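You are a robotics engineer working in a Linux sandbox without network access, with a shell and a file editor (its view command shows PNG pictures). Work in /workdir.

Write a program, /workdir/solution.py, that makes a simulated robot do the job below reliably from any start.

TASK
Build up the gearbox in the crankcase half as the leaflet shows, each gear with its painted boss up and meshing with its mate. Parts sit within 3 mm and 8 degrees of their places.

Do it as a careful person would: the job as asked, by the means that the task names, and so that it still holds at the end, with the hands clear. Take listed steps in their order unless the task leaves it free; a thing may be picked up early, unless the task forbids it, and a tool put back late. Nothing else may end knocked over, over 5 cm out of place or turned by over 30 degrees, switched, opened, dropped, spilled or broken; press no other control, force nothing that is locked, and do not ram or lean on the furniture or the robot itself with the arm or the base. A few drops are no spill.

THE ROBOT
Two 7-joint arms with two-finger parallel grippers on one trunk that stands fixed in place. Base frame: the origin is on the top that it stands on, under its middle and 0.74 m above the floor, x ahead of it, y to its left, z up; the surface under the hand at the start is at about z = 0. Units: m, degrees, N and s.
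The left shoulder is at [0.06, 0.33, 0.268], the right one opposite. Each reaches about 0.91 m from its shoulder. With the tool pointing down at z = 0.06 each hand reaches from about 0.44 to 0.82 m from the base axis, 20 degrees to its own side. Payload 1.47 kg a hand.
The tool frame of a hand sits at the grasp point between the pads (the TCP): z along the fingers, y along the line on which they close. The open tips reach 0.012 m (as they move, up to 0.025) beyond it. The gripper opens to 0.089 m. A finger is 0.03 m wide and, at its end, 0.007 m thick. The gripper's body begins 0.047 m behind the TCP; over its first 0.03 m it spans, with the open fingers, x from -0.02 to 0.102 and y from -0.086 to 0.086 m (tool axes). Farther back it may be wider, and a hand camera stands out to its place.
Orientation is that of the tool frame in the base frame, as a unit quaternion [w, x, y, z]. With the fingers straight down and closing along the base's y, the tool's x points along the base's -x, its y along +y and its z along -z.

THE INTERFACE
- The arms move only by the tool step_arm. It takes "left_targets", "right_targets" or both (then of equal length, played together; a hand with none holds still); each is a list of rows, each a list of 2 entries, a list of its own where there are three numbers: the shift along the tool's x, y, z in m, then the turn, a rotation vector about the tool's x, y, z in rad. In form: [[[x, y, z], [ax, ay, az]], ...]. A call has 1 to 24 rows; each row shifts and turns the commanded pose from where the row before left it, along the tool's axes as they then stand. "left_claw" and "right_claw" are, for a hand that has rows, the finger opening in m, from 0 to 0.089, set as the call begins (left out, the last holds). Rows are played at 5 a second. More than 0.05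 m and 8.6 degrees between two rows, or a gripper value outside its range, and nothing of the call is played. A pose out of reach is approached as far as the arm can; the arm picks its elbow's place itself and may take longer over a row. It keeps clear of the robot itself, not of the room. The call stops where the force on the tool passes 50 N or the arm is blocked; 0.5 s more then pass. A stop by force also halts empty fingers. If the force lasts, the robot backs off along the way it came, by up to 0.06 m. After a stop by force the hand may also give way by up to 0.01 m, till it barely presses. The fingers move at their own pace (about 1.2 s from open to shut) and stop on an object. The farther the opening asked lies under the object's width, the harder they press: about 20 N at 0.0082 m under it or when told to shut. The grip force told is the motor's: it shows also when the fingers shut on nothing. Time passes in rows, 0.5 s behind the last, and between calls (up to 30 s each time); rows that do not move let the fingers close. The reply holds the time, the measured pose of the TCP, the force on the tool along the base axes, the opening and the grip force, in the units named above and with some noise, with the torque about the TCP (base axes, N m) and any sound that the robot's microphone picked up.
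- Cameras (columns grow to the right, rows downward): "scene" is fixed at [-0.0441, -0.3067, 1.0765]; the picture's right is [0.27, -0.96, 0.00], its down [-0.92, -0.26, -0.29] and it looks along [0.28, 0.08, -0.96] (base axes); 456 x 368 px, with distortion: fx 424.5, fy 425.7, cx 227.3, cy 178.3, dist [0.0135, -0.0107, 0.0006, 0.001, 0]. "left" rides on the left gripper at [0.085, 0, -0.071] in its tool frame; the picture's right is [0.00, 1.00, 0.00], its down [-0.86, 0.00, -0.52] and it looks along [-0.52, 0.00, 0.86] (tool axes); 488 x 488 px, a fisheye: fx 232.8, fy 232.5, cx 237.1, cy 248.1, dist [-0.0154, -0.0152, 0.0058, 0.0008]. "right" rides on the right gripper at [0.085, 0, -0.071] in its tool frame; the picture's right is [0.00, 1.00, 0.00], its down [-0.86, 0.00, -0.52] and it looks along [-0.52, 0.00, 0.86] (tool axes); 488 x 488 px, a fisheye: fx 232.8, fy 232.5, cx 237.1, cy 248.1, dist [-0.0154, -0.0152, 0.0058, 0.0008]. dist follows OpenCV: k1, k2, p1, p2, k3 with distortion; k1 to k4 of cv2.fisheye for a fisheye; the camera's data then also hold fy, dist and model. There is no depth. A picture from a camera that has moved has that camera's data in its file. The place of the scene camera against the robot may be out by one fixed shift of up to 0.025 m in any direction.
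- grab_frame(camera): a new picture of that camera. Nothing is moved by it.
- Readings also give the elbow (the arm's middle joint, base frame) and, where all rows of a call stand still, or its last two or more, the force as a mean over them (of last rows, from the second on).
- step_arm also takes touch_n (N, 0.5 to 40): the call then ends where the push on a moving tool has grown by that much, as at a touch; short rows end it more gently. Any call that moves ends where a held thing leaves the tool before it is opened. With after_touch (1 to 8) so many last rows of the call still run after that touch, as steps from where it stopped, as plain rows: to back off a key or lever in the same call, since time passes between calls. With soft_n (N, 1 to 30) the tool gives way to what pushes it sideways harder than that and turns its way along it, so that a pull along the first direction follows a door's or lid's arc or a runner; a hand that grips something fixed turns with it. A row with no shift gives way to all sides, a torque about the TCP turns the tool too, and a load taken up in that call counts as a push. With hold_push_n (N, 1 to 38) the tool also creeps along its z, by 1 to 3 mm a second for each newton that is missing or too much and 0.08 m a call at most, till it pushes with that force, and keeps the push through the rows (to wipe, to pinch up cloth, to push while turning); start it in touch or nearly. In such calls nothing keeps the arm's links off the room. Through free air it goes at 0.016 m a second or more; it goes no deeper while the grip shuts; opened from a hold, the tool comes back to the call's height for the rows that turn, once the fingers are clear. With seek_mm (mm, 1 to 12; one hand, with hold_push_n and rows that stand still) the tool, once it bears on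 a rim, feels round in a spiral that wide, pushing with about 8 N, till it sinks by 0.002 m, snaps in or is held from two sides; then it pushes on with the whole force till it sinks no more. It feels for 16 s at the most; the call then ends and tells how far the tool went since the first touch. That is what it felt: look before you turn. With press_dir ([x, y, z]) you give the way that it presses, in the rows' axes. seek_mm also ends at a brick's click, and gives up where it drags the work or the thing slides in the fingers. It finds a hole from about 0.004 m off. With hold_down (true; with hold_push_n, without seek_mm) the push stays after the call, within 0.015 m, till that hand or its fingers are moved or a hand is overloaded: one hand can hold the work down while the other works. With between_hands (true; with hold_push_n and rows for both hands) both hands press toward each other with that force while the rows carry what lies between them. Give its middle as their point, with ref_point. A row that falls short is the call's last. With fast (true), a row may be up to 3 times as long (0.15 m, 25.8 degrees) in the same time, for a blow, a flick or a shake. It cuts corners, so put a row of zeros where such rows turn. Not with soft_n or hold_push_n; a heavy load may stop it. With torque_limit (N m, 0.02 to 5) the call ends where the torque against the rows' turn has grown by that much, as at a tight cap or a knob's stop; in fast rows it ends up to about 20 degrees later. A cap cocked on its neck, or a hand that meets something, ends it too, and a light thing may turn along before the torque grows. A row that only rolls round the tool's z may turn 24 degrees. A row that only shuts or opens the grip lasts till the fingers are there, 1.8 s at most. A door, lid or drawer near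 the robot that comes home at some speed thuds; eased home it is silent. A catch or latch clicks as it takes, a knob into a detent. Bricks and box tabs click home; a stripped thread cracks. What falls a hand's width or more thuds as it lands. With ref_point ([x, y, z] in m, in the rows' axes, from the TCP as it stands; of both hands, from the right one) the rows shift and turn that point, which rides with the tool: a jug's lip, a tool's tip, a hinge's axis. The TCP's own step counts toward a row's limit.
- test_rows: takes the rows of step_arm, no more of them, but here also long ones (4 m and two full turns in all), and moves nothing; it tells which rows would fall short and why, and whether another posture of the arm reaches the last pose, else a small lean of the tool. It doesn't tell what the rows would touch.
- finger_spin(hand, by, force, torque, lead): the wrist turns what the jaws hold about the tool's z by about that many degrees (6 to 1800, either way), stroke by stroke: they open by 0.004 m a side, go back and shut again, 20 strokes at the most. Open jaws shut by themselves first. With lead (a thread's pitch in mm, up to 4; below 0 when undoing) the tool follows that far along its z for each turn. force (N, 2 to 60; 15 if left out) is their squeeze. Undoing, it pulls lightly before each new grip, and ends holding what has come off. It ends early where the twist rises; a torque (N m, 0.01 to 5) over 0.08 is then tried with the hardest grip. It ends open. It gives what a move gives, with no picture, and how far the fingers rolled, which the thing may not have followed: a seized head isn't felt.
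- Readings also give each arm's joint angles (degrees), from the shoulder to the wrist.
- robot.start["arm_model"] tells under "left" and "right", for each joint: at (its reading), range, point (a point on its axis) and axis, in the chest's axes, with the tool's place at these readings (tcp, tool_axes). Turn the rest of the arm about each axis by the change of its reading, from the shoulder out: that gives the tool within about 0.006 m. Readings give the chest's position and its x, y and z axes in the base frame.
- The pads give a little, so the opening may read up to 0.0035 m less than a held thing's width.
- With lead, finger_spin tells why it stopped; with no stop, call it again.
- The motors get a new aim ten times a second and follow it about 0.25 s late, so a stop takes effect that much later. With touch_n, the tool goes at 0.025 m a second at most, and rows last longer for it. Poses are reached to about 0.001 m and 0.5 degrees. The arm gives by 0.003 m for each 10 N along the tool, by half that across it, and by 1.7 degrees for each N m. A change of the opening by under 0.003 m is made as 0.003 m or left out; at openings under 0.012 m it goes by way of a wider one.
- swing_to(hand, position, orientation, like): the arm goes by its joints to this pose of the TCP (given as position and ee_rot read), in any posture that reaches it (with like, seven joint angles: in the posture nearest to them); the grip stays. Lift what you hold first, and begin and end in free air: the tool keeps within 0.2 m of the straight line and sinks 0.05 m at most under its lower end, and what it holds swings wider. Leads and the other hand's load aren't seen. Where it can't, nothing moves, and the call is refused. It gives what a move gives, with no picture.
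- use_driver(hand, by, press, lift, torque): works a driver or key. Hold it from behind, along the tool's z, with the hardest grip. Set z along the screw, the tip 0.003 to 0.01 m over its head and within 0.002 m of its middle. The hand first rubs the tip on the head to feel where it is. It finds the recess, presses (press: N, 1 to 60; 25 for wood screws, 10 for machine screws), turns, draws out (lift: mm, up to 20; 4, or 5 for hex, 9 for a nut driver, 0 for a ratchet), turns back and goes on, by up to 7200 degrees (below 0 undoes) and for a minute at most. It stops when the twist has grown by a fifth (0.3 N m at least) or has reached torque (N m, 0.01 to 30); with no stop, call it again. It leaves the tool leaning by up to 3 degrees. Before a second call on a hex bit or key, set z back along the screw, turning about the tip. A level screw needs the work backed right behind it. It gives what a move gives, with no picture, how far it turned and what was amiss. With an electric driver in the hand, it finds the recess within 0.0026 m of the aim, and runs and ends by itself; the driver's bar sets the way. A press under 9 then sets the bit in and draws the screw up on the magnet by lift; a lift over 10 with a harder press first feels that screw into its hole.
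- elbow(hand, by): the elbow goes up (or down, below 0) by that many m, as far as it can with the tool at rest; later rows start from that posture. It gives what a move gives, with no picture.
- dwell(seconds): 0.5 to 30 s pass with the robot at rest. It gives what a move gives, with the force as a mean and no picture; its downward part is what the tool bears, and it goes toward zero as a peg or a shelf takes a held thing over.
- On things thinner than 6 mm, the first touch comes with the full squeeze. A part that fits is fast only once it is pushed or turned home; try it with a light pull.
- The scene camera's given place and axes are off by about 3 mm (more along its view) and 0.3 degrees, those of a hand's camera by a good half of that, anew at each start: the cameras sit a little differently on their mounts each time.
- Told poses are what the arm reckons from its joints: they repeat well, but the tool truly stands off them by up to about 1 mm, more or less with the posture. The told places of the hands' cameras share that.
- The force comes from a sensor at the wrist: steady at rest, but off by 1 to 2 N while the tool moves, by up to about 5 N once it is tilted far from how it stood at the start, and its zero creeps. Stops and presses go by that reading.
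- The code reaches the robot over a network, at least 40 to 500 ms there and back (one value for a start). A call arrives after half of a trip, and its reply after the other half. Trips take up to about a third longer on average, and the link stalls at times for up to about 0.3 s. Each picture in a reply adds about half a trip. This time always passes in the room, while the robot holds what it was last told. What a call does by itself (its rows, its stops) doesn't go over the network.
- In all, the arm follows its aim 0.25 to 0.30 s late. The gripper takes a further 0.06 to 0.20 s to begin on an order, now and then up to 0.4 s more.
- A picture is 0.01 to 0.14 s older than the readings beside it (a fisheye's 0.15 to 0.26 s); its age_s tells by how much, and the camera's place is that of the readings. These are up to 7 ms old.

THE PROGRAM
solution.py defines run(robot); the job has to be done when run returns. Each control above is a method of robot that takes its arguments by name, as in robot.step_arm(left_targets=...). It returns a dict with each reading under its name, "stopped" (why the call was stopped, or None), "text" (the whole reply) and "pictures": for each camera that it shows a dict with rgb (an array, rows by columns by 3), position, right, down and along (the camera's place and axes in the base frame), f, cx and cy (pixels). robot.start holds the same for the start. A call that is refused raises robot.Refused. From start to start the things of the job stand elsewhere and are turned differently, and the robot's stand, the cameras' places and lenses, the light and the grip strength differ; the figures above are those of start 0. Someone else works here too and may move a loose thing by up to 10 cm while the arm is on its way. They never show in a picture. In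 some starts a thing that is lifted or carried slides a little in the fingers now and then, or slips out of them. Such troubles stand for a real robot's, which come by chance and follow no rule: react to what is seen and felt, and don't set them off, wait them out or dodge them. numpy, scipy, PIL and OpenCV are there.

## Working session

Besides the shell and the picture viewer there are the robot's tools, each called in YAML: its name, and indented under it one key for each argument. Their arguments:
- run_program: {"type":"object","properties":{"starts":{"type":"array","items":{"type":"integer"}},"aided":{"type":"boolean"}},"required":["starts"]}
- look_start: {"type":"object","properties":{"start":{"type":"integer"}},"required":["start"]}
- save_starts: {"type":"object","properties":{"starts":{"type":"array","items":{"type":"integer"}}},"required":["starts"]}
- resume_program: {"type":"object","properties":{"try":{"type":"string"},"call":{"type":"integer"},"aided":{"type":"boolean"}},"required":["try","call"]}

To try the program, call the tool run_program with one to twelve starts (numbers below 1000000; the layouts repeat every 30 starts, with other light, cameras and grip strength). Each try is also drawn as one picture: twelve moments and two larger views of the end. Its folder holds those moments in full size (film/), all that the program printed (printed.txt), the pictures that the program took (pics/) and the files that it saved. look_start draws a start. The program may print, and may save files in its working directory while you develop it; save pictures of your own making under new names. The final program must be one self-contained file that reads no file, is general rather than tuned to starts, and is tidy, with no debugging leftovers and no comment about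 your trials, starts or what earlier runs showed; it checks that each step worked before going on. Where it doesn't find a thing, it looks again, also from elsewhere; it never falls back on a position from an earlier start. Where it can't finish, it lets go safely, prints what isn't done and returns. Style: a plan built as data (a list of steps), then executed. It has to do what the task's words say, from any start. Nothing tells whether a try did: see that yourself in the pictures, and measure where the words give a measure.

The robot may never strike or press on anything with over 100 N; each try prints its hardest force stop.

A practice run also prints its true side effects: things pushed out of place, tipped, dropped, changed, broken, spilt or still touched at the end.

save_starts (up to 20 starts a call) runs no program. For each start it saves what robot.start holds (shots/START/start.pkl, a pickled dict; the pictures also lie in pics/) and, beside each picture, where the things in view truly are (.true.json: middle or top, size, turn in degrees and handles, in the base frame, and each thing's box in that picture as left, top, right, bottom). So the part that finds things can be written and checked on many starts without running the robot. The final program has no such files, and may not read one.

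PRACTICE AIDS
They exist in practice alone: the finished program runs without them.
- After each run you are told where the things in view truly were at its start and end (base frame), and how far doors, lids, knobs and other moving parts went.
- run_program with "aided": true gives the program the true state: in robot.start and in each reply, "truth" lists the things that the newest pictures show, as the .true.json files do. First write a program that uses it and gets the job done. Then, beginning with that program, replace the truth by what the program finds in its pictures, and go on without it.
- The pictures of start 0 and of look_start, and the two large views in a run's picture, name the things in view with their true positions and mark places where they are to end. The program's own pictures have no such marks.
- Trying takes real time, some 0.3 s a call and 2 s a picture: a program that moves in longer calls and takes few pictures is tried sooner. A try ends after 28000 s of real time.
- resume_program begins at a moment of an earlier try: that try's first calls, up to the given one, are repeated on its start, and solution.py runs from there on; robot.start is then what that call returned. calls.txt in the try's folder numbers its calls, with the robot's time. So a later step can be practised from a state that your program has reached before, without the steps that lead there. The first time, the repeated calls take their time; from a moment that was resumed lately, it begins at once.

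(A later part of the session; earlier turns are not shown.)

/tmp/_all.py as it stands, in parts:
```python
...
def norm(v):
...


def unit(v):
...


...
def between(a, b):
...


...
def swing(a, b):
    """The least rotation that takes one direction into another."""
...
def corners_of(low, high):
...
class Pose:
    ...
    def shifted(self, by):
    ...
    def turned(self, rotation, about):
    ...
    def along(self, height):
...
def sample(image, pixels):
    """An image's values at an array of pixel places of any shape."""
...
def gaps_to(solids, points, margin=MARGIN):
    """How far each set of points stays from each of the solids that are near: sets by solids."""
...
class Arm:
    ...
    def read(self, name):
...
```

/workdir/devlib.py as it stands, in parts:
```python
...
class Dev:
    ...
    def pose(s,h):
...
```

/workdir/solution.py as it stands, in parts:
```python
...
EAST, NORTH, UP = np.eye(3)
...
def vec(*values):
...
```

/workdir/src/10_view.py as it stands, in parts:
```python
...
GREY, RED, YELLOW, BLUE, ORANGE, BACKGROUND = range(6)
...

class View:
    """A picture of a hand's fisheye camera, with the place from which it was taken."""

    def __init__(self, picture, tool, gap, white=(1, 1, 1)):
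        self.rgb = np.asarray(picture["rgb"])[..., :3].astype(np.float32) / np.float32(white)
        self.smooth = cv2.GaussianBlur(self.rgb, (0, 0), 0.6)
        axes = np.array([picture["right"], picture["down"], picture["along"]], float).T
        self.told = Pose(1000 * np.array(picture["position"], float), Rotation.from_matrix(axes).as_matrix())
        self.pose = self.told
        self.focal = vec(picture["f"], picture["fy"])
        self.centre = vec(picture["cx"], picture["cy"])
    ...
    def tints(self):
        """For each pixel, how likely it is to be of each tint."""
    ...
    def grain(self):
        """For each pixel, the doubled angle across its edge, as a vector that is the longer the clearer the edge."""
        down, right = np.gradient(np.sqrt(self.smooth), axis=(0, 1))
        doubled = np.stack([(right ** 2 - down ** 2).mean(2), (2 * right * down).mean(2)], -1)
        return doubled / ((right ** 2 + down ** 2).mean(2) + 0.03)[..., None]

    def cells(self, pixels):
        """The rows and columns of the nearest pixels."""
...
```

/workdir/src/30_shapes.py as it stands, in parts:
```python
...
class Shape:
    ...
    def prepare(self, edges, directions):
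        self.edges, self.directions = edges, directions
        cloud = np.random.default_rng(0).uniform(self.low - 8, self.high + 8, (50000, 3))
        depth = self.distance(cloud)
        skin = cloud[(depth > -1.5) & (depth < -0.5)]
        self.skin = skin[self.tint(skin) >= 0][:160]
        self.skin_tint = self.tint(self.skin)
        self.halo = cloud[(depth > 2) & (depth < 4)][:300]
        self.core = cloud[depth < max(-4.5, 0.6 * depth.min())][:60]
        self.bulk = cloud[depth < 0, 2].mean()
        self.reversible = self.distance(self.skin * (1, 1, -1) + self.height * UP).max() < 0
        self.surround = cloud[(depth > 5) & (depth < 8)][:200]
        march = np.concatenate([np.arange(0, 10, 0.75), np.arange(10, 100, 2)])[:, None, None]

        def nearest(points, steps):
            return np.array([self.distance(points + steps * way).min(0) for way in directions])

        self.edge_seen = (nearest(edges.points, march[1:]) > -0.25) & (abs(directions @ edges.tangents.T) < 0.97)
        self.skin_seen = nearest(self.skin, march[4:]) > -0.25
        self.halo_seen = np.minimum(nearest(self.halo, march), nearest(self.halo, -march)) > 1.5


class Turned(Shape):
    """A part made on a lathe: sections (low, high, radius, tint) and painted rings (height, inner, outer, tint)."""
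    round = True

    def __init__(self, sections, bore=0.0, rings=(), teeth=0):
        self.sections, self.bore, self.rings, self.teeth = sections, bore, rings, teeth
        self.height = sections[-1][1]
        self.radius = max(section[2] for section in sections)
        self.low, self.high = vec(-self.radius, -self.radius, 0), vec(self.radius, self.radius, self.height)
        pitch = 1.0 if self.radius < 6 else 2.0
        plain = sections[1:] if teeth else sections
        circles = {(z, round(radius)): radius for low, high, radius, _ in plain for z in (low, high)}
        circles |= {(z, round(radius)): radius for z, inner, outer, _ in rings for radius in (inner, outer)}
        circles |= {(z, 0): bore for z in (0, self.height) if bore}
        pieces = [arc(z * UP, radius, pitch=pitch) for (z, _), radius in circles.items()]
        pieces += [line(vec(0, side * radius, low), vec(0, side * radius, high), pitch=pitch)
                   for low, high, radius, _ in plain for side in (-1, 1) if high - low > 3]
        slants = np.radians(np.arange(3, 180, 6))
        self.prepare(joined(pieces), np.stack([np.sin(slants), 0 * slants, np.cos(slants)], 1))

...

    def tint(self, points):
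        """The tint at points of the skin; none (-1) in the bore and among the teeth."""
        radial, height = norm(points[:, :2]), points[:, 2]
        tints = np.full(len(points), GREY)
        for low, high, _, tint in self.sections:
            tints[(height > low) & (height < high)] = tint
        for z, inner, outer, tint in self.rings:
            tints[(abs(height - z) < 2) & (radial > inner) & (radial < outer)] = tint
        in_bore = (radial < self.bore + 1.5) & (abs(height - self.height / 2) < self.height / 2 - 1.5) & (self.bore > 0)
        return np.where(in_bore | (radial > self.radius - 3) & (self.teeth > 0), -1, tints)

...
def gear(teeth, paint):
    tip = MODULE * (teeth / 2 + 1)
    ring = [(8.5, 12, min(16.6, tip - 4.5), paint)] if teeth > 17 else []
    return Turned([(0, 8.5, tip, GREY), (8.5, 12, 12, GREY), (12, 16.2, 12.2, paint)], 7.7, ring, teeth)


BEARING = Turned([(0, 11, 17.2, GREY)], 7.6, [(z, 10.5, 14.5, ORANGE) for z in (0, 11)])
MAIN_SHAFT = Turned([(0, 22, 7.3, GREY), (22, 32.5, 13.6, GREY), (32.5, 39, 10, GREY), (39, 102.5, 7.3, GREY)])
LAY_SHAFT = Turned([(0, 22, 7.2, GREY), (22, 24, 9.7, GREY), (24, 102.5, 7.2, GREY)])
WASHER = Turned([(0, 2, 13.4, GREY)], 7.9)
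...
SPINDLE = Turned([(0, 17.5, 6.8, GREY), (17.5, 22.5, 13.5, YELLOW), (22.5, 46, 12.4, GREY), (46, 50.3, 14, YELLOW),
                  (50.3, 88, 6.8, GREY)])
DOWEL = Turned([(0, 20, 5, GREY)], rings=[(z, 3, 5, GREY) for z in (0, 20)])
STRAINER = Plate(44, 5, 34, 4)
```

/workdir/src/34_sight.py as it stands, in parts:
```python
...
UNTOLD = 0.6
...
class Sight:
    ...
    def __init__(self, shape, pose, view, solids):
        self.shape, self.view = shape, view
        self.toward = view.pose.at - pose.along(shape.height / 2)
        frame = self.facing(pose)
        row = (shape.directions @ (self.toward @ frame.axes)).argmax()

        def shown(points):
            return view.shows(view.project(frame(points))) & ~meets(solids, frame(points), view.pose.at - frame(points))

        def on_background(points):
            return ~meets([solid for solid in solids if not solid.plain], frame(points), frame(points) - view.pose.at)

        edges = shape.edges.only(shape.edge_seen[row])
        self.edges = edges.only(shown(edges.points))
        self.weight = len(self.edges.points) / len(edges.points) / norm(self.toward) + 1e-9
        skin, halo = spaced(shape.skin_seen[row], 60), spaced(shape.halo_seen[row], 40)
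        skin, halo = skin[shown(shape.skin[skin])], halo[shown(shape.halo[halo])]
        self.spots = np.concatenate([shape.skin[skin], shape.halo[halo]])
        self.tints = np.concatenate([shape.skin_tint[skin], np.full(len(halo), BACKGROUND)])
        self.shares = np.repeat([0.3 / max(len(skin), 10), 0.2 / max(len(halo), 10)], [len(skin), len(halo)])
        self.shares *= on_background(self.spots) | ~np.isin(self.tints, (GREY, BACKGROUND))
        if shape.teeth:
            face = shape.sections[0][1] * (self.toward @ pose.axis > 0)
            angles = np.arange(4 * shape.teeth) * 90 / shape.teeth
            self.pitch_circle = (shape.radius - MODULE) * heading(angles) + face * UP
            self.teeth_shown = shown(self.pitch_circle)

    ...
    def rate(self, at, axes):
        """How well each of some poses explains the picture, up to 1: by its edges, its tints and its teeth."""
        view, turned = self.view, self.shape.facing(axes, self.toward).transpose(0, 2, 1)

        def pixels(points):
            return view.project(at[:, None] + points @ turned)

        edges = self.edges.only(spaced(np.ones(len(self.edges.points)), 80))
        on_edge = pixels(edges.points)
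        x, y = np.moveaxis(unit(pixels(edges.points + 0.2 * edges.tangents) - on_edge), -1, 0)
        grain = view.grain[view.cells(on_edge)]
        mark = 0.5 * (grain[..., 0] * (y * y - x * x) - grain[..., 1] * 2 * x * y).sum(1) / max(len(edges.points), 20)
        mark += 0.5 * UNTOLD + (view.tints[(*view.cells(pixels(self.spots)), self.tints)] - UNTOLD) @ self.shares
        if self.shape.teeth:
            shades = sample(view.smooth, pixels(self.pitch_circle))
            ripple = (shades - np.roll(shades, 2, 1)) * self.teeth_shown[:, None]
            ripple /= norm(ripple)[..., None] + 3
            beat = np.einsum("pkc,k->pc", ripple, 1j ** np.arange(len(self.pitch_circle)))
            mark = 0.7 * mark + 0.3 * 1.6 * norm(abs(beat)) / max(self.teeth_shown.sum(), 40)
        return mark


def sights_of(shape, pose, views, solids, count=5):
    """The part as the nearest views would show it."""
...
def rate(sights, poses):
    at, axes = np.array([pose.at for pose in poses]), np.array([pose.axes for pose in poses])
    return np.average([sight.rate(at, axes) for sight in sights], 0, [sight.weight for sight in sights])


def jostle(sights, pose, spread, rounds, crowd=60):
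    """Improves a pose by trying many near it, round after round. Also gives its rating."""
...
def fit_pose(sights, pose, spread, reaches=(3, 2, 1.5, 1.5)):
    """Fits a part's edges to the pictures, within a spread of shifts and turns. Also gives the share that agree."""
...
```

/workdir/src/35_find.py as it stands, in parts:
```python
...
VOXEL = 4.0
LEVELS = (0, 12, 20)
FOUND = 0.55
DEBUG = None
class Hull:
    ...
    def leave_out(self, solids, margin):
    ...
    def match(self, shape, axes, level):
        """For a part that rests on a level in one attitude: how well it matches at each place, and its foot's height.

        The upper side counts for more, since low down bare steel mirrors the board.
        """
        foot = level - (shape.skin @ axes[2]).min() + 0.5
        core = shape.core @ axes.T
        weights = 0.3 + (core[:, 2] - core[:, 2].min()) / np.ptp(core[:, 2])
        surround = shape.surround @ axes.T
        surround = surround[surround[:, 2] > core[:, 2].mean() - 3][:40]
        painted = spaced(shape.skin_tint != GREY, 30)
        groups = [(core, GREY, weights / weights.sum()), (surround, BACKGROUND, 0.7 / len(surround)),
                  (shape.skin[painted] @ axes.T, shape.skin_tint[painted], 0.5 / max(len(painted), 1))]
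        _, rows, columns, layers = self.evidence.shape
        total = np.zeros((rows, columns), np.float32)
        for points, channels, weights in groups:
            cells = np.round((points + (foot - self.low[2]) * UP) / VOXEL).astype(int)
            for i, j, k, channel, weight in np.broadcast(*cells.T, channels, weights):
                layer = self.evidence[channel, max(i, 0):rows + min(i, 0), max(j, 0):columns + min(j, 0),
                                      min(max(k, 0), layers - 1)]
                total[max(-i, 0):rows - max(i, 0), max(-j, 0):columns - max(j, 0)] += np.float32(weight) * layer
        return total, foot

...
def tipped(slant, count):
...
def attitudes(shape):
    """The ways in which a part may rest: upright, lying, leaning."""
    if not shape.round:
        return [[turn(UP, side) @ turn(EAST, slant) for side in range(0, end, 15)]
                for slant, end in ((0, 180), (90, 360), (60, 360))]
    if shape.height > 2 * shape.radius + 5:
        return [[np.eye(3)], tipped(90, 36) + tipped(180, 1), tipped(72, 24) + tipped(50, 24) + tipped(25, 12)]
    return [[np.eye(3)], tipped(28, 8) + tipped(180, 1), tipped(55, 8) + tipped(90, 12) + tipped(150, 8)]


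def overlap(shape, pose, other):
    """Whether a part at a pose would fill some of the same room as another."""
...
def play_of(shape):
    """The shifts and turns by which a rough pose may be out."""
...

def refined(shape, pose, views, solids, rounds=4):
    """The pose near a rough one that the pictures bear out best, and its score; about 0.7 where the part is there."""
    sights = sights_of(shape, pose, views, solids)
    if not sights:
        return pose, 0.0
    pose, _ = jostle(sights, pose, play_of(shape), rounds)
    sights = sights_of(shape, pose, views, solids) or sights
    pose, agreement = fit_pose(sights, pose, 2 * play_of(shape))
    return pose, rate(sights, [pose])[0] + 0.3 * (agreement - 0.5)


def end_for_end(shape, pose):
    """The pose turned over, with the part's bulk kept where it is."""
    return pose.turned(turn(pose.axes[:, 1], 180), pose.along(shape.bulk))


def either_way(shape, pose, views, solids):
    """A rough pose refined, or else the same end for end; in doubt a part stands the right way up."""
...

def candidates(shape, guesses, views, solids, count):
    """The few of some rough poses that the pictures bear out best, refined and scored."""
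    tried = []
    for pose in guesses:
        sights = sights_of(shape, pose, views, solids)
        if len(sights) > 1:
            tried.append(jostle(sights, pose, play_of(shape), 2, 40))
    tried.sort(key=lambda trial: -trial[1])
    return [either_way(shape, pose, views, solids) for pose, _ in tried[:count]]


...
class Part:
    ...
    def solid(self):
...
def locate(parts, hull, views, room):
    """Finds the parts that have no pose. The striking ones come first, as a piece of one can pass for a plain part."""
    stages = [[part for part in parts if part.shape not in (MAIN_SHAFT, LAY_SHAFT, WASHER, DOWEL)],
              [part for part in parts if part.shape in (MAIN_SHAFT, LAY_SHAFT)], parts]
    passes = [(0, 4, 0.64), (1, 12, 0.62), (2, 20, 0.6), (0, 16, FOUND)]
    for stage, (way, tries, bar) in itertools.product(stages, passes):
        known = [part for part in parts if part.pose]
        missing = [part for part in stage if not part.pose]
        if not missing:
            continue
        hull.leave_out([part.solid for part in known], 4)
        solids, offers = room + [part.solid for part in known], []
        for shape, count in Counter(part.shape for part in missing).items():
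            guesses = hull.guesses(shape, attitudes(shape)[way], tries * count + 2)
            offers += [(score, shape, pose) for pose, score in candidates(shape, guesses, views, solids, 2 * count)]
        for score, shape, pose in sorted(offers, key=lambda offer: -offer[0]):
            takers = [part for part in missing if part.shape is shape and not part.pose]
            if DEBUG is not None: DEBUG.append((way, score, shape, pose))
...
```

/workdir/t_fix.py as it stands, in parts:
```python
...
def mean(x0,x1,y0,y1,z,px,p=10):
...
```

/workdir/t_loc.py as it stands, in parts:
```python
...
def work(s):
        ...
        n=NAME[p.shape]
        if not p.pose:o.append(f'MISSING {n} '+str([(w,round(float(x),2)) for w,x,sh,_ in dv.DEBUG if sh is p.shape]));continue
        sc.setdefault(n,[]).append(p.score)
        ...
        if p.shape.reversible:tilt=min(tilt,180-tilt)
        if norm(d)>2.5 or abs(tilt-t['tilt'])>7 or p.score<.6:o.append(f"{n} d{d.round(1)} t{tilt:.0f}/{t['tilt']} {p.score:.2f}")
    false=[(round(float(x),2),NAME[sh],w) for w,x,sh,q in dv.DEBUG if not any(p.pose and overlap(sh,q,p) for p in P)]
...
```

View /workdir/v/a.png

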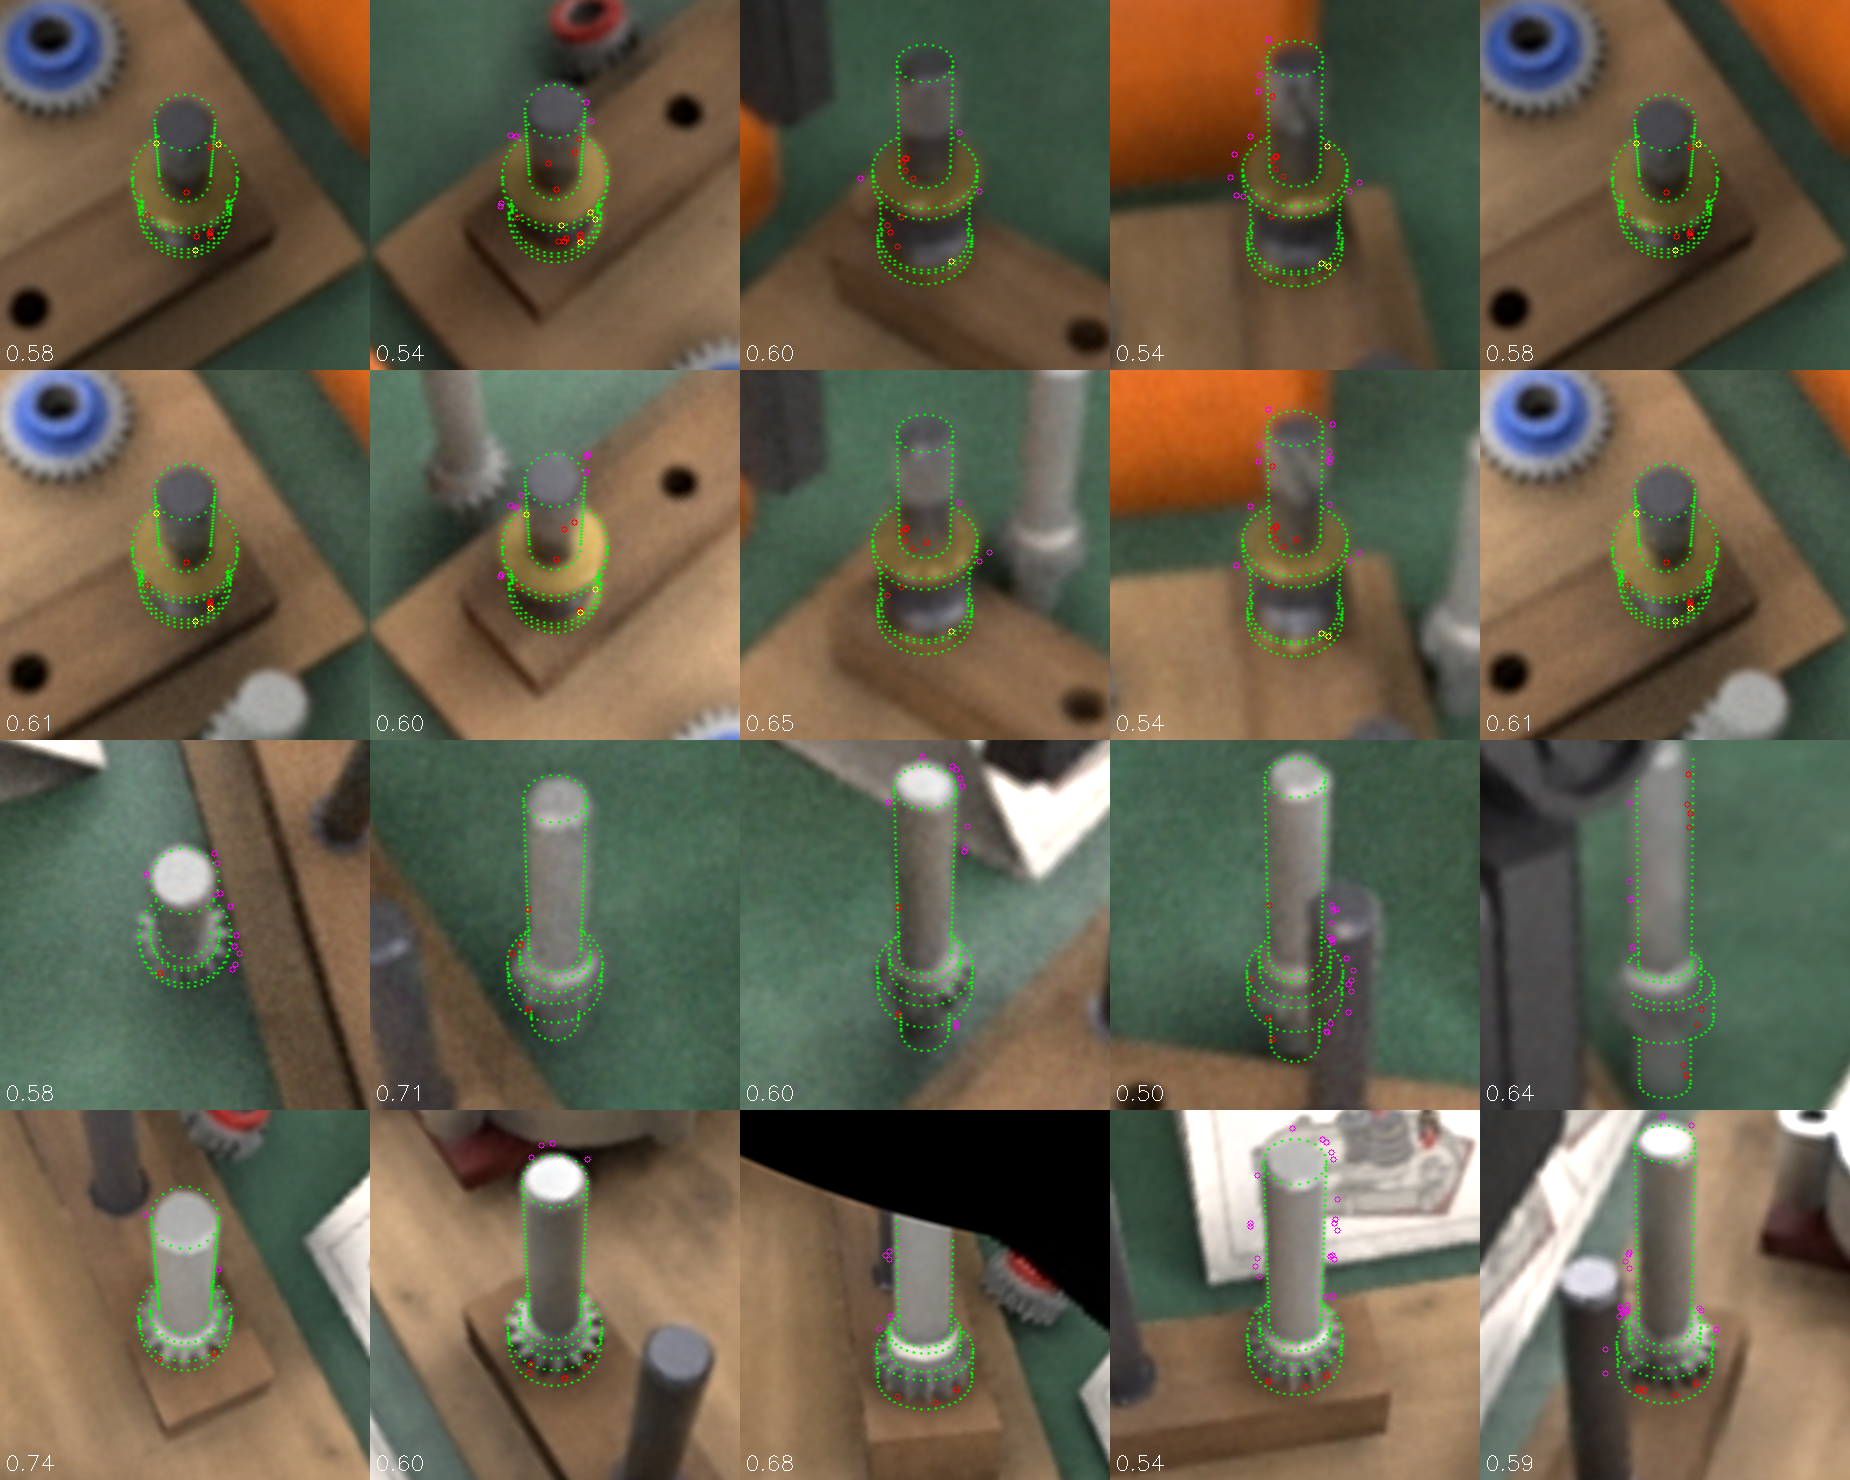

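```bash
cd /workdir && python - <<'EOF'
p='/workdir/src/10_view.py';s=open(p).read()
s=s.replace('''        return doubled / ((right ** 2 + down ** 2).mean(2) + 0.03)[..., None]
''','''        energy = (right ** 2 + down ** 2).mean(2)
        return doubled / (0.6 * energy + 0.4 * cv2.dilate(energy, np.ones((5, 5), np.uint8)) + 0.02)[..., None]
''')
s=s.replace('''

class View:''','''# How much each tint seen (columns) speaks for the one expected (rows). Bare steel may mirror wood or brass.
TINT_SUPPORT = np.float32([(1, -1, -0.4, -1, 0.2, 0.2), (0, 1, -1, -1, 0.5, 0), (0, -1, 1, -1, 0, 0.1),
                           (0, -1, -1, 1, -1, 0), (0, 0.5, -0.5, -1, 1, 0.1), (0, 0, 0, 0, 0.2, 1)])


class View:''')
open(p,'w').write(s)
p='/workdir/src/34_sight.py';s=open(p).read()
s=s.replace("grain = view.grain[view.cells(on_edge)]","grain = sample(view.grain, on_edge)")
s=s.replace("        mark += 0.5 * UNTOLD + (view.tints[(*view.cells(pixels(self.spots)), self.tints)] - UNTOLD) @ self.shares\n","""        support = (view.tints[view.cells(pixels(self.spots))] * TINT_SUPPORT[self.tints]).sum(-1)
        mark += 0.5 * UNTOLD + (support - UNTOLD) @ self.shares
""")
s=s.replace("mark = 0.5 * (grain","mark = 0.65 * (grain")
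open(p,'w').write(s)
p='/workdir/src/35_find.py';s=open(p).read()
s=s.replace('''    pose, agreement = fit_pose(sights, pose, 2 * play_of(shape))
    return pose, rate(sights, [pose])[0] + 0.3 * (agreement - 0.5)
''','''    return jostle(sights, pose, play_of(shape) / 2, 3)
''').replace("rounds=4","rounds=3")
s=s.replace("return [either_way(shape, pose, views, solids) for pose, _ in tried[:count]]","return [refined(shape, pose, views, solids) for pose, _ in tried[:count]]")
s=s.replace("passes = [(0, 4, 0.64), (1, 12, 0.62), (2, 20, 0.6), (0, 16, FOUND)]","passes = [(0, 5, 0.6), (1, 12, 0.58), (2, 20, 0.55), (0, 16, FOUND)]").replace("FOUND = 0.55","FOUND = 0.52")
s=s.replace("(MAIN_SHAFT, LAY_SHAFT)], parts]","(MAIN_SHAFT, LAY_SHAFT)],\n              [part for part in parts if part.shape in (WASHER, DOWEL)]]")
s=s.replace("candidates(shape, guesses, views, solids, 2 * count)","candidates(shape, guesses, views, solids, count + 1)")
open(p,'w').write(s)
p='/workdir/src/30_shapes.py';s=open(p).read()
s=s.replace("plain = sections[1:] if teeth else sections","plain = [section for section in sections if not (teeth and section[2] == self.radius)]")
s=s.replace("(39, 102.5, 7.3, GREY)])","(39, 102.5, 7.3, GREY)],\n                    teeth=14)").replace("(22, 32.5, 13.6, GREY)","(22, 32.5, 14, GREY)")
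s=s.replace("        pitch = 1.0 if","        self.widest = max(sections, key=lambda section: section[2])\n        pitch = 1.0 if")
s=s.replace("if not (teeth and section[2] == self.radius)]","if not (teeth and section is self.widest)]")
open(p,'w').write(s)
p='/workdir/src/34_sight.py';s=open(p).read()
s=s.replace("face = shape.sections[0][1] * (self.toward @ pose.axis > 0)","face = shape.widest[int(self.toward @ pose.axis > 0)]")
s=s.replace("            mark = 0.7 * mark + 0.3 * 1.6 * norm(abs(beat)) / max(self.teeth_shown.sum(), 40)\n","            mark += 0.5 * (norm(abs(beat)) - 0.25 * self.teeth_shown.sum()) / max(self.teeth_shown.sum(), 60)\n")
open(p,'w').write(s)
EOF
sed -i 's/or p.score<.6:/or p.score<.58:/' t_loc.py
export OMP_NUM_THREADS=1 OPENBLAS_NUM_THREADS=1; time python t_loc.py
```

```text
0 8s shaft bearing d[-0.4  1.1 -0.4] t8/0 0.72 | false [(0.56, 'thrust washer', 0)]
1 14s shaft bearing d[-0.3 -0.   0.3] t7/0 0.71; thrust washer d[-0.2  0.1 -1. ] t7/0 0.81; shift drum d[-0.5 -0.3  5.2] t0/0 0.70 | false [(0.46, 'oil strainer', 0)]
2 17s thrust washer d[-0.2 -0.1 -0.7] t13/0 0.76; MISSING kick start spindle [(0, 0.35), (0, 0.32), (1, 0.54), (1, 0.48), (2, 0.47), (2, 0.45), (0, 0.46), (0, 0.43)]; red marked main gear d[-0.3 -1.2  2.6] t3/0 0.70 | false [(0.7, 'thrust washer', 0)]
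3 14s blue marked lay gear d[-0.4 -1.3 -0.2] t7/0 0.55 | false [(0.61, 'thrust washer', 0)]
4 13s shaft bearing d[-0.3  0.4  1.2] t14/0 0.63; thrust washer d[ 0.5 -0.1 -0.8] t7/0 0.82; yellow marked main gear d[0.3 2.7 0.7] t16/0 0.56; dowel [-190. -185.   16.] t121 0.62 | false [(0.36, 'thrust washer', 0)]
5 12s lay shaft d[ -0.7   0.2 -13. ] t1/0 0.76; blue marked lay gear d[-0.5 -0.6  1. ] t5/0 0.57; dowel [ -93. -214.   24.] t15 0.64 | false [(0.81, 'thrust washer', 0)]
6 20s thrust washer d[ 0.8 -0.1 -0.1] t11/0 0.76; thrust washer d[-0.3  0.1  0.7] t8/0 0.74; blue marked lay gear d[-0.5 -1.  -0.4] t3/0 0.57; dowel [-161. -198.   23.] t15 0.59 | false [(0.3, 'thrust washer', 0)]
7 16s blue marked lay gear d[ 0.3 -1.4  0.5] t4/0 0.57; dowel [-194. -174.    6.] t60 0.64 | false [(0.59, 'dowel', 0)]
8 10s shaft bearing d[-1.6 -0.2 -2.1] t12/0 0.73; shaft bearing d[-1.2 -0.6 -0.8] t7/0 0.71; thrust washer d[ 0.3 -0.4 -0.3] t7/0 0.84; thrust washer d[ 0.  -0.2 -1.6] t9/0 0.75; dowel [-126. -304.   24.] t15 0.61 | false [(0.58, 'dowel', 0)]
9 21s shaft bearing d[ 0.1 -0.8 -0.3] t8/0 0.76; MISSING kick start spindle [(0, 0.43), (0, 0.37), (1, 0.5), (1, 0.33), (2, 0.54), (2, 0.4), (0, 0.47), (0, 0.45)]; MISSING blue marked main gear [(0, 0.56), (0, 0.55), (1, 0.55), (1, 0.54), (2, 0.45), (2, 0.43), (0, 0.56), (0, 0.55)]; blue marked lay gear d[-0.5 -0.5  0.2] t3/0 0.58; dowel [-215. -181.   12.] t21 0.60 | false [(0.6, 'thrust washer', 0)]
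10 14s lay shaft d[ -0.1  -0.5 -13.4] t1/0 0.69; thrust washer d[-0.9 -0.3 -1.1] t7/0 0.81; blue marked lay gear d[-0.8 -0.8  0.9] t7/0 0.60; dowel [ -98. -206.   26.] t9 0.62 | false []
11 9s shaft bearing d[-1.  -0.2 -0.5] t9/0 0.68; thrust washer d[0.3 0.2 1.1] t7/0 0.75 | false []
12 15s shaft bearing d[-0.8 -1.  -1.1] t10/0 0.70; shift drum d[-0.1 -1.6  3.5] t0/0 0.75; red marked main gear d[ 0.2 -0.8 -0.7] t3/0 0.56; blue marked lay gear d[ 0.2 -0.9 -0.3] t5/0 0.58 | false []
13 9s shaft bearing d[-0.5 -0.3 -0.4] t9/0 0.70; main shaft d[-0.2 -1.9  1.8] t0/0 0.73 | false [(0.69, 'thrust washer', 0)]
14 16s shaft bearing d[-1.6  0.1 -0.2] t9/0 0.72; thrust washer d[-0.4  0.3  0.2] t8/0 0.78; oil strainer d[-2.9  1.   1.6] t1/0 0.68; white marked lay gear d[-2.8 -0.8  0.6] t4/0 0.75; red marked lay gear d[-3.1 -1.4 -1. ] t1/0 0.70; blue marked lay gear d[-1.9 -1.3  0.1] t5/0 0.55; dowel [-193. -160.   14.] t159 0.60 | false [(0.53, 'oil strainer', 0)]
15 13s shaft bearing d[-0.2  0.   0.5] t8/0 0.72; shaft bearing d[ 0.2  0.9 -0.3] t7/0 0.72; lay shaft d[ -0.6  -0.3 -12.6] t1/0 0.64; thrust washer d[ 0.3 -0.  -1.5] t7/0 0.81; dowel [-127. -303.   25.] t167 0.59 | false [(0.58, 'thrust washer', 0)]
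16 12s red marked lay gear d[ 1.4 -0.1  0.8] t17/25 0.65 | false []
17 18s red marked main gear d[ 0.4 -0.3 -0.3] t13/25 0.57; blue marked lay gear d[-0.3 -0.8 -0. ] t6/0 0.57 | false [(0.53, 'thrust washer', 0)]
18 14s shaft bearing d[-1.2 -0.6 -1.7] t12/0 0.73 | false [(0.57, 'dowel', 0)]
19 13s thrust washer d[-0.6  0.   0.4] t8/0 0.75; MISSING yellow marked main gear [(0, 0.48), (0, 0.46), (1, 0.49), (1, 0.48), (2, 0.48), (2, 0.36), (0, 0.65), (0, 0.53)]; yellow marked lay gear d[-0.8 -1.5 -2.9] t3/0 0.76; blue marked lay gear d[-0.4 -2.1 -2.3] t5/0 0.60 | false [(0.49, 'yellow marked main gear', 1)]
20 16s shaft bearing d[-1.7  0.1 -2.2] t27/31 0.64; red marked main gear d[ 0.8 -0.4 -0.3] t17/24 0.65; MISSING blue marked lay gear [(0, 0.44), (0, 0.39), (1, 0.56), (1, 0.55), (2, 0.47), (2, 0.4), (0, 0.64), (0, 0.59)]; dowel [-216. -192.   10.] t156 0.59 | false [(0.57, 'blue marked main gear', 0)]
21 23s shaft bearing d[-0.4 -0.5  0.1] t13/0 0.72; shaft bearing d[-0.6 -1.   0.5] t16/0 0.65; MISSING main shaft [(0, 0.53), (0, 0.3), (1, 0.3), (1, 0.3), (2, 0.45), (2, 0.44), (0, 0.31), (0, 0.3)]; red marked main gear d[ 0.5 -1.1 -1. ] t18/25 0.57; yellow marked main gear d[ 0.3 -0.8  1.6] t8/0 0.65; blue marked lay gear d[-0.2 -0.7 -0.1] t4/0 0.53; dowel [-161. -155.   25.] t178 0.58 | false [(0.56, 'thrust washer', 0)]
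22 14s shaft bearing d[-0.4 -0.9  0.4] t14/0 0.72; shaft bearing d[-1.1 -0.3 -3.2] t4/0 0.72; kick start spindle d[ 0.7 -0.1  0.8] t1/0 0.57; dowel [-148. -150.   25.] t4 0.62; dowel [ 139. -334.    5.] t89 0.66 | false [(0.3, 'thrust washer', 0)]
23 12s kick start spindle d[ 2.4 -0.1  0.7] t88/90 0.62; dowel [-126. -354.   23.] t167 0.59 | false [(0.57, 'thrust washer', 0)]
24 22s lay shaft d[ -0.7   0.3 -13. ] t1/0 0.65; blue marked lay gear d[ 1.1 -6.7 -9.8] t8/0 0.60; dowel [-129. -173.   25.] t12 0.60 | false [(0.5, 'lay shaft', 1)]
25 16s shaft bearing d[-1.5  0.5 -1.9] t9/0 0.73; thrust washer d[-0.   0.5 -0.7] t8/0 0.80; dowel [-126. -303.   24.] t13 0.61 | false [(0.56, 'thrust washer', 0)]
26 16s dowel [ -50. -278.   25.] t166 0.58; dowel [ -85. -182.   25.] t4 0.58 | false [(0.58, 'thrust washer', 0)]
27 16s shaft bearing d[-1.9 -0.3 -2.3] t9/0 0.75; shaft bearing d[-1.2 -0.6 -0.9] t9/0 0.74; blue marked lay gear d[ 0.2 -0.2 -0.5] t5/0 0.56 | false [(0.55, 'thrust washer', 0)]
28 16s shaft bearing d[-1.7 -0.7 -0.8] t8/0 0.71; kick start spindle d[  0.1   0.4 -19.1] t179/0 0.59; dowel [-125. -353.   23.] t166 0.59; dowel [-175. -210.   24.] t19 0.58 | false [(0.57, 'thrust washer', 0)]
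29 18s shaft bearing d[-0.3  0.   0. ] t7/0 0.72; shaft bearing d[-1.  -0.8 -0.5] t9/0 0.71; thrust washer d[-0.3 -0.8 -0.4] t11/0 0.73; shift drum d[-0.2 -0.8  8.2] t1/0 0.67; MISSING kick start spindle [(0, 0.46), (0, 0.43), (1, 0.52), (1, 0.44), (2, 0.46), (2, 0.43), (0, 0.47), (0, 0.46)]; red marked main gear d[-0.1 -0.3 -0.6] t14/23 0.65; blue marked lay gear d[-0.7 -0.7  0.9] t5/0 0.55 | false [(0.59, 'thrust washer', 0)]
{'shaft bearing': [0.63, 0.72], 'main shaft': [0.62, 0.71], 'lay shaft': [0.64, 0.74], 'thrust washer': [0.73, 0.81], 'shift drum': [0.66, 0.74], 'kick start spindle': [0.57, 0.62], 'oil strainer': [0.68, 0.74], 'white marked lay gear': [0.75, 0.84], 'red marked main gear': [0.56, 0.69], 'red marked lay gear': [0.65, 0.74], 'yellow marked main gear': [0.56, 0.66], 'yellow marked lay gear': [0.73, 0.81], 'blue marked main gear': [0.61, 0.72], 'blue marked lay gear': [0.53, 0.59], 'dowel': [0.57, 0.61]}
real	3m50.317s
user	7m18.170s
sys	0m8.819s
```

```bash
cd /workdir && python - <<'EOF'
p='/workdir/src/30_shapes.py';s=open(p).read()
s=s.replace('''    """A part made on a lathe: sections (low, high, radius, tint) and painted rings (height, inner, outer, tint)."""''','''    """A part made on a lathe: sections (low, high, radius, tint) and painted rings (height, inner, outer, tint).

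    One section may be rough, with teeth or a spring in place of clean edges.
    """''')
s=s.replace("rings=(), teeth=0):","rings=(), rough=None, teeth=0):")
s=s.replace("        self.widest = max(sections, key=lambda section: section[2])\n","        self.rough = None if rough is None else sections[rough]\n")
s=s.replace("if not (teeth and section is self.widest)]","if section is not self.rough]")
s=s.replace("7.7, ring, teeth)","7.7, ring, 0, teeth)").replace("teeth=14)","rough=1, teeth=14)").replace("(50.3, 88, 6.8, GREY)])","(50.3, 88, 6.8, GREY)], rough=2)")
s=s.replace('''            tints[(abs(height - z) < 2) & (radial > inner) & (radial < outer)] = tint
''','''            tints[(abs(height - z) < 3.5) & (radial > inner - 1) & (radial < outer + 2)] = -1
            tints[(abs(height - z) < 1.6) & (radial > inner + 0.5) & (radial < outer - 0.5)] = tint
''')
s=s.replace("none (-1) in the bore and among the teeth.","none (-1) in the bore, among the teeth and where paint ends.")
s=s.replace("DOWEL = Turned([(0, 20, 5, GREY)], rings=[(z, 3, 5, GREY) for z in (0, 20)])","DOWEL = Turned([(0, 20, 5, GREY)], rings=[(z, 3, 5, GREY) for z in (0, 20)])")
open(p,'w').write(s)
p='/workdir/src/34_sight.py';s=open(p).read()
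s=s.replace("shape.widest[","shape.rough[")
open(p,'w').write(s)
p='/workdir/src/35_find.py';s=open(p).read()
a=s.index('def refined(');b=s.index('def end_for_end')
s=s[:a]+'''def rested(shape, pose, solids):
    """The nearest pose in which a part stands or lies flat on the bench, the board or the rail."""
    standing = abs(pose.axis[2]) > 0.7
    axis = unit(pose.axis * ((0, 0, 1) if standing else (1, 1, 0)))
    pose = pose.turned(swing(pose.axis, axis), pose.along(shape.height / 2))
    if not shape.round:
        pose = pose.turned(swing(pose.axes[:, 0], unit(pose.axes[:, 0] * (1, 1, 0))), pose.along(shape.height / 2))
    low = pose.at[2] + shape.lowest(pose.axes)
    probes = np.array([[vec(*pose.along(shape.height / 2)[:2], level - 2)] for level in LEVELS])
    borne = gaps_to([solid for solid in solids if solid.plain], probes).min(1) < 0
    levels = [level for level, held in zip(LEVELS, borne) if held][int(borne[1]):]
    return pose.shifted((min(levels, key=lambda level: abs(level - low)) - low) * UP)


def polished(shape, pose, views, solids, spread):
    sights = sights_of(shape, pose, views, solids)
    if not sights:
        return pose, 0.0
    pose, _ = jostle(sights, pose, spread, 4)
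    fitted, _ = fit_pose(sights, pose, 2 * spread + 0.01)
    scores = rate(sights, [pose, fitted])
    return (fitted if scores[1] > scores[0] - 0.03 else pose), scores.max()


def refined(shape, pose, views, solids):
    """The pose near a rough one that the pictures bear out best, resting flat if they allow it, and its score."""
    flat, flat_score = polished(shape, rested(shape, pose, solids), views, solids, play_of(shape) * (1, 1, 0, 0, 0, 1))
    free, free_score = polished(shape, pose if between(flat.axis, pose.axis) > 10 else flat, views, solids, play_of(shape))
    return (flat, flat_score) if flat_score > free_score - 0.04 else (free, free_score - 0.04)


'''+s[b:]
s=s.replace("foot = level - (shape.skin @ axes[2]).min() + 0.5","foot = level - shape.lowest(axes)")
s=s.replace("LEVELS = (0, 12, 20)","LEVELS = (0, 12, 19)")
a=s.index("    passes = [")
s=s[:a]+'''    passes = [(0, 5, 0.62), (1, 12, 0.6), (2, 20, 0.56), (0, 16, FOUND)]
    offers = []
    for stage, (way, tries, bar) in itertools.product(stages, passes):
        known = [part for part in parts if part.pose]
        missing = [part for part in stage if not part.pose]
        if not missing:
            continue
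        hull.leave_out([part.solid for part in known], 4)
        solids = room + [part.solid for part in known]
        for shape, count in Counter(part.shape for part in missing).items():
            guesses = hull.guesses(shape, attitudes(shape)[way], tries * count + 2)
            offers += [(score, shape, pose) for pose, score in candidates(shape, guesses, views, solids, count + 1)]
        for score, shape, pose in sorted(offers, key=lambda offer: -offer[0]):
            takers = [part for part in missing if part.shape is shape and not part.pose]
            if takers and score > bar and not any(overlap(shape, pose, other) for other in parts if other.pose):
                takers[0].pose = pose
                takers[0].score = score
    if DEBUG is not None: DEBUG.extend((0, *o) for o in offers)
'''
s=s.replace("FOUND = 0.52","FOUND = 0.5")
open(p,'w').write(s)
p='/workdir/src/30_shapes.py';s=open(p).read()
s=s.replace('''    def tint(self, points):
        """The tint at''','''    def lowest(self, axes):
        """How far above the foot the lowest point lies, in an attitude."""
        level = np.hypot(*axes[2, :2])
        return min(z * axes[2, 2] - radius * level for low, high, radius, _ in self.sections for z in (low, high))

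    def tint(self, points):
        """The tint at''')
s=s.replace('''    def tint(self, points):
        return np.where(box''','''    def lowest(self, axes):
        return (corners_of(self.low, self.high) @ axes[2]).min()

    def tint(self, points):
        return np.where(box''')
open(p,'w').write(s)
EOF
sed -i 's/\[(w,round(float(x),2)) for/[round(float(x),2) for/' t_loc.py
export OMP_NUM_THREADS=1 OPENBLAS_NUM_THREADS=1; time python t_loc.py
```

```text
0 14s  | false [(0.44, 'dowel', 0)]
1 17s main shaft d[-0.2 -0.6  2.6] t1/0 0.63; yellow marked main gear d[ 1.2  0.1 -1.9] t11/20 0.63 | false []
2 13s kick start spindle d[-0.5  0.3  0. ] t90/90 0.54 | false [(0.26, 'kick start spindle', 0)]
3 15s  | false []
4 10s dowel [ 94. 288.  26.] t12 0.62 | false [(0.57, 'dowel', 0)]
5 11s  | false []
6 18s  | false []
7 15s kick start spindle d[-0.3 -1.   0. ] t90/89 0.58; dowel [-192. -173.    5.] t90 0.71 | false [(0.6, 'dowel', 0)]
8 13s  | false []
9 21s MISSING kick start spindle [0.33, 0.26, 0.44, 0.38, 0.46, 0.46, 0.44, 0.44]; MISSING blue marked main gear [0.59, 0.61, 0.45, 0.45, 0.29, 0.28, 0.45, 0.65]; dowel [ 94. 288.  26.] t7 0.62 | false [(0.55, 'dowel', 0)]
10 16s  | false []
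11 11s  | false []
12 15s red marked main gear d[ 0.7 -0.7  0.1] t0/0 0.57 | false []
13 11s  | false []
14 17s oil strainer d[-3.2  1.   0. ] t0/0 0.67; white marked lay gear d[-3.  -1.4  0.1] t0/0 0.74; red marked lay gear d[-2.4 -0.8  0.1] t0/0 0.71; dowel [-137. -232.    9.] t18 0.74 | false [(0.56, 'dowel', 0)]
15 16s dowel [-127. -302.   25.] t10 0.54 | false [(0.49, 'lay shaft', 0)]
16 12s  | false [(0.53, 'thrust washer', 0)]
17 16s red marked main gear d[ 1.  -0.9 -1.6] t11/25 0.53 | false []
18 16s  | false [(0.52, 'dowel', 0)]
19 17s yellow marked main gear d[-1.2  0.1 -0.3] t33/36 0.54 | false []
20 20s dowel [-317. -334.   21.] t11 0.61 | false [(0.54, 'dowel', 0)]
21 24s shaft bearing d[-0.3 -0.8 -0.1] t9/0 0.70; MISSING main shaft [0.48, 0.27, 0.38, 0.3, 0.4, 0.39, 0.32, 0.27]; red marked main gear d[ 2.6 -1.3 -1.2] t8/25 0.54 | false [(0.4, 'main shaft', 0)]
22 16s kick start spindle d[ 0.6 -0.1  0. ] t0/0 0.57; dowel [ 139. -334.    5.] t90 0.69 | false [(0.42, 'thrust washer', 0)]
23 15s  | false []
24 19s  | false [(0.51, 'lay shaft', 0)]
25 17s  | false []
26 17s  | false []
27 14s  | false [(0.43, 'oil strainer', 0)]
28 16s dowel [-126. -354.   23.] t165 0.57 | false [(0.48, 'dowel', 0)]
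29 20s kick start spindle d[-0.9  0.2  0. ] t90/89 0.50 | false [(0.45, 'oil strainer', 0)]
{'shaft bearing': [0.63, 0.73], 'main shaft': [0.61, 0.69], 'lay shaft': [0.67, 0.74], 'thrust washer': [0.73, 0.8], 'shift drum': [0.67, 0.75], 'kick start spindle': [0.5, 0.64], 'oil strainer': [0.67, 0.74], 'white marked lay gear': [0.74, 0.85], 'red marked main gear': [0.53, 0.68], 'red marked lay gear': [0.64, 0.75], 'yellow marked main gear': [0.54, 0.79], 'yellow marked lay gear': [0.77, 0.85], 'blue marked main gear': [0.65, 0.76], 'blue marked lay gear': [0.62, 0.69], 'dowel': [0.54, 0.61]}
real	4m6.460s
user	7m46.333s
sys	0m8.732s
```

```bash
cd /workdir && python - <<'EOF'
p='/workdir/src/30_shapes.py';s=open(p).read()
s=s.replace("[self.tint(skin) >= 0][:160]","[self.tint(skin) >= 0][:300]")
s=s.replace("self.skin_seen = nearest(self.skin, march[4:]) > -0.25","self.skin_seen = nearest(self.skin, march[4:]) > 0.3")
open(p,'w').write(s)
p='/workdir/src/34_sight.py';s=open(p).read()
s=s.replace('''        self.weight = len(self.edges.points) / len(edges.points) / norm(self.toward) + 1e-9
''','''        self.share = len(self.edges.points) / len(edges.points)
''')
s=s.replace('''    return np.average([sight.rate(at, axes) for sight in sights], 0, [sight.weight for sight in sights])
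''','''    mark = np.average([sight.rate(at, axes) for sight in sights], 0,
                      [(sight.share + 0.01) / norm(sight.toward) for sight in sights])
    return 0.3 + (mark - 0.3) * min(1, max(sight.share for sight in sights) / 0.6)
''')
open(p,'w').write(s)
p='/workdir/src/35_find.py';s=open(p).read()
s=s.replace("tipped(90, 36) + tipped(180, 1), tipped(72, 24) + tipped(50, 24) + tipped(25, 12)]","tipped(90, 36) + tipped(180, 1),\n                [axes for slant in (20, 35, 48, 60, 72, 82, 105, 130) for axes in tipped(slant, 24)]]")
s=s.replace('''def candidates(shape, guesses, views, solids, count):''','''def candidates(shape, guesses, views, solids, known, count):''')
s=s.replace('''            tried.append(jostle(sights, pose, play_of(shape), 2, 40))
    tried.sort(key=lambda trial: -trial[1])
''','''            tried.append(jostle(sights, pose, play_of(shape) * (1 if pose.axis[2] == 1 else 1.5), 3, 50))
    tried = [trial for trial in tried if not any(overlap(shape, trial[0], other) for other in known)]
    tried.sort(key=lambda trial: -trial[1])
''')
s=s.replace('''            offers += [(score, shape, pose) for pose, score in candidates(shape, guesses, views, solids, count + 1)]''','''            found = candidates(shape, guesses, views, solids, known, count + way + 1)
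            offers += [(score, shape, pose) for pose, score in found]''')
open(p,'w').write(s)
EOF
export OMP_NUM_THREADS=1 OPENBLAS_NUM_THREADS=1; time python t_loc.py
```

```text
0 17s  | false [(0.49, 'dowel', 0)]
1 19s main shaft d[-0.2 -0.6  3. ] t1/0 0.62; yellow marked main gear d[ 1.1  0.2 -1.7] t12/20 0.66 | false [(0.51, 'dowel', 0)]
2 23s kick start spindle d[-0.5  0.2 -0. ] t90/90 0.56 | false [(0.35, 'thrust washer', 0)]
3 12s  | false []
4 14s dowel [ 93. 289.  26.] t6 0.60 | false [(0.58, 'dowel', 0)]
5 11s  | false []
6 21s  | false [(0.3, 'main shaft', 0)]
7 22s dowel [-192. -173.    5.] t90 0.68 | false [(0.51, 'dowel', 0)]
8 13s  | false [(0.46, 'dowel', 0)]
9 33s MISSING kick start spindle [0.3, 0.29, 0.46, 0.4, 0.39, 0.41, 0.47, 0.33, 0.33, 0.39, 0.39]; MISSING blue marked main gear [0.62, 0.6, 0.46, 0.46, 0.46, 0.45, 0.34, 0.31, 0.34, 0.46, 0.46] | false [(0.47, 'kick start spindle', 0)]
10 14s  | false []
11 14s  | false []
12 11s  | false []
13 11s  | false [(0.52, 'thrust washer', 0)]
14 19s oil strainer d[-3.2  1.   0. ] t0/0 0.70; dowel [-195. -161.   12.] t33 0.58 | false [(0.5, 'dowel', 0)]
15 18s dowel [-128. -302.   22.] t168 0.57 | false []
16 14s  | false [(0.48, 'dowel', 0)]
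17 23s main shaft d[-0.2 -0.2  3.2] t1/0 0.61 | false []
18 20s  | false []
19 14s yellow marked main gear d[-1.3  0.1 -0.2] t34/36 0.56 | false []
20 19s dowel [-217. -192.   10.] t26 0.56 | false [(0.55, 'dowel', 0)]
21 27s MISSING main shaft [0.55, 0.27, 0.36, 0.32, 0.3, 0.3, 0.29, 0.3, 0.28, 0.27, 0.3]; red marked main gear d[ 2.5 -0.6 -1.3] t9/25 0.58 | false [(0.45, 'dowel', 0)]
22 13s dowel [ 139. -334.    5.] t90 0.69 | false [(0.42, 'thrust washer', 0)]
23 19s  | false []
24 17s  | false [(0.58, 'thrust washer', 0)]
25 16s  | false []
26 20s  | false []
27 12s  | false []
28 19s dowel [-126. -353.   24.] t14 0.57 | false []
29 25s kick start spindle d[-0.9  0.2  0. ] t90/89 0.52 | false []
{'shaft bearing': [0.64, 0.74], 'main shaft': [0.61, 0.69], 'lay shaft': [0.68, 0.76], 'thrust washer': [0.73, 0.8], 'shift drum': [0.67, 0.75], 'kick start spindle': [0.52, 0.68], 'oil strainer': [0.68, 0.77], 'white marked lay gear': [0.74, 0.85], 'red marked main gear': [0.58, 0.74], 'red marked lay gear': [0.65, 0.77], 'yellow marked main gear': [0.56, 0.82], 'yellow marked lay gear': [0.77, 0.86], 'blue marked main gear': [0.67, 0.77], 'blue marked lay gear': [0.66, 0.73], 'dowel': [0.54, 0.61]}
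real	4m35.808s
user	8m39.843s
sys	0m7.599s
```

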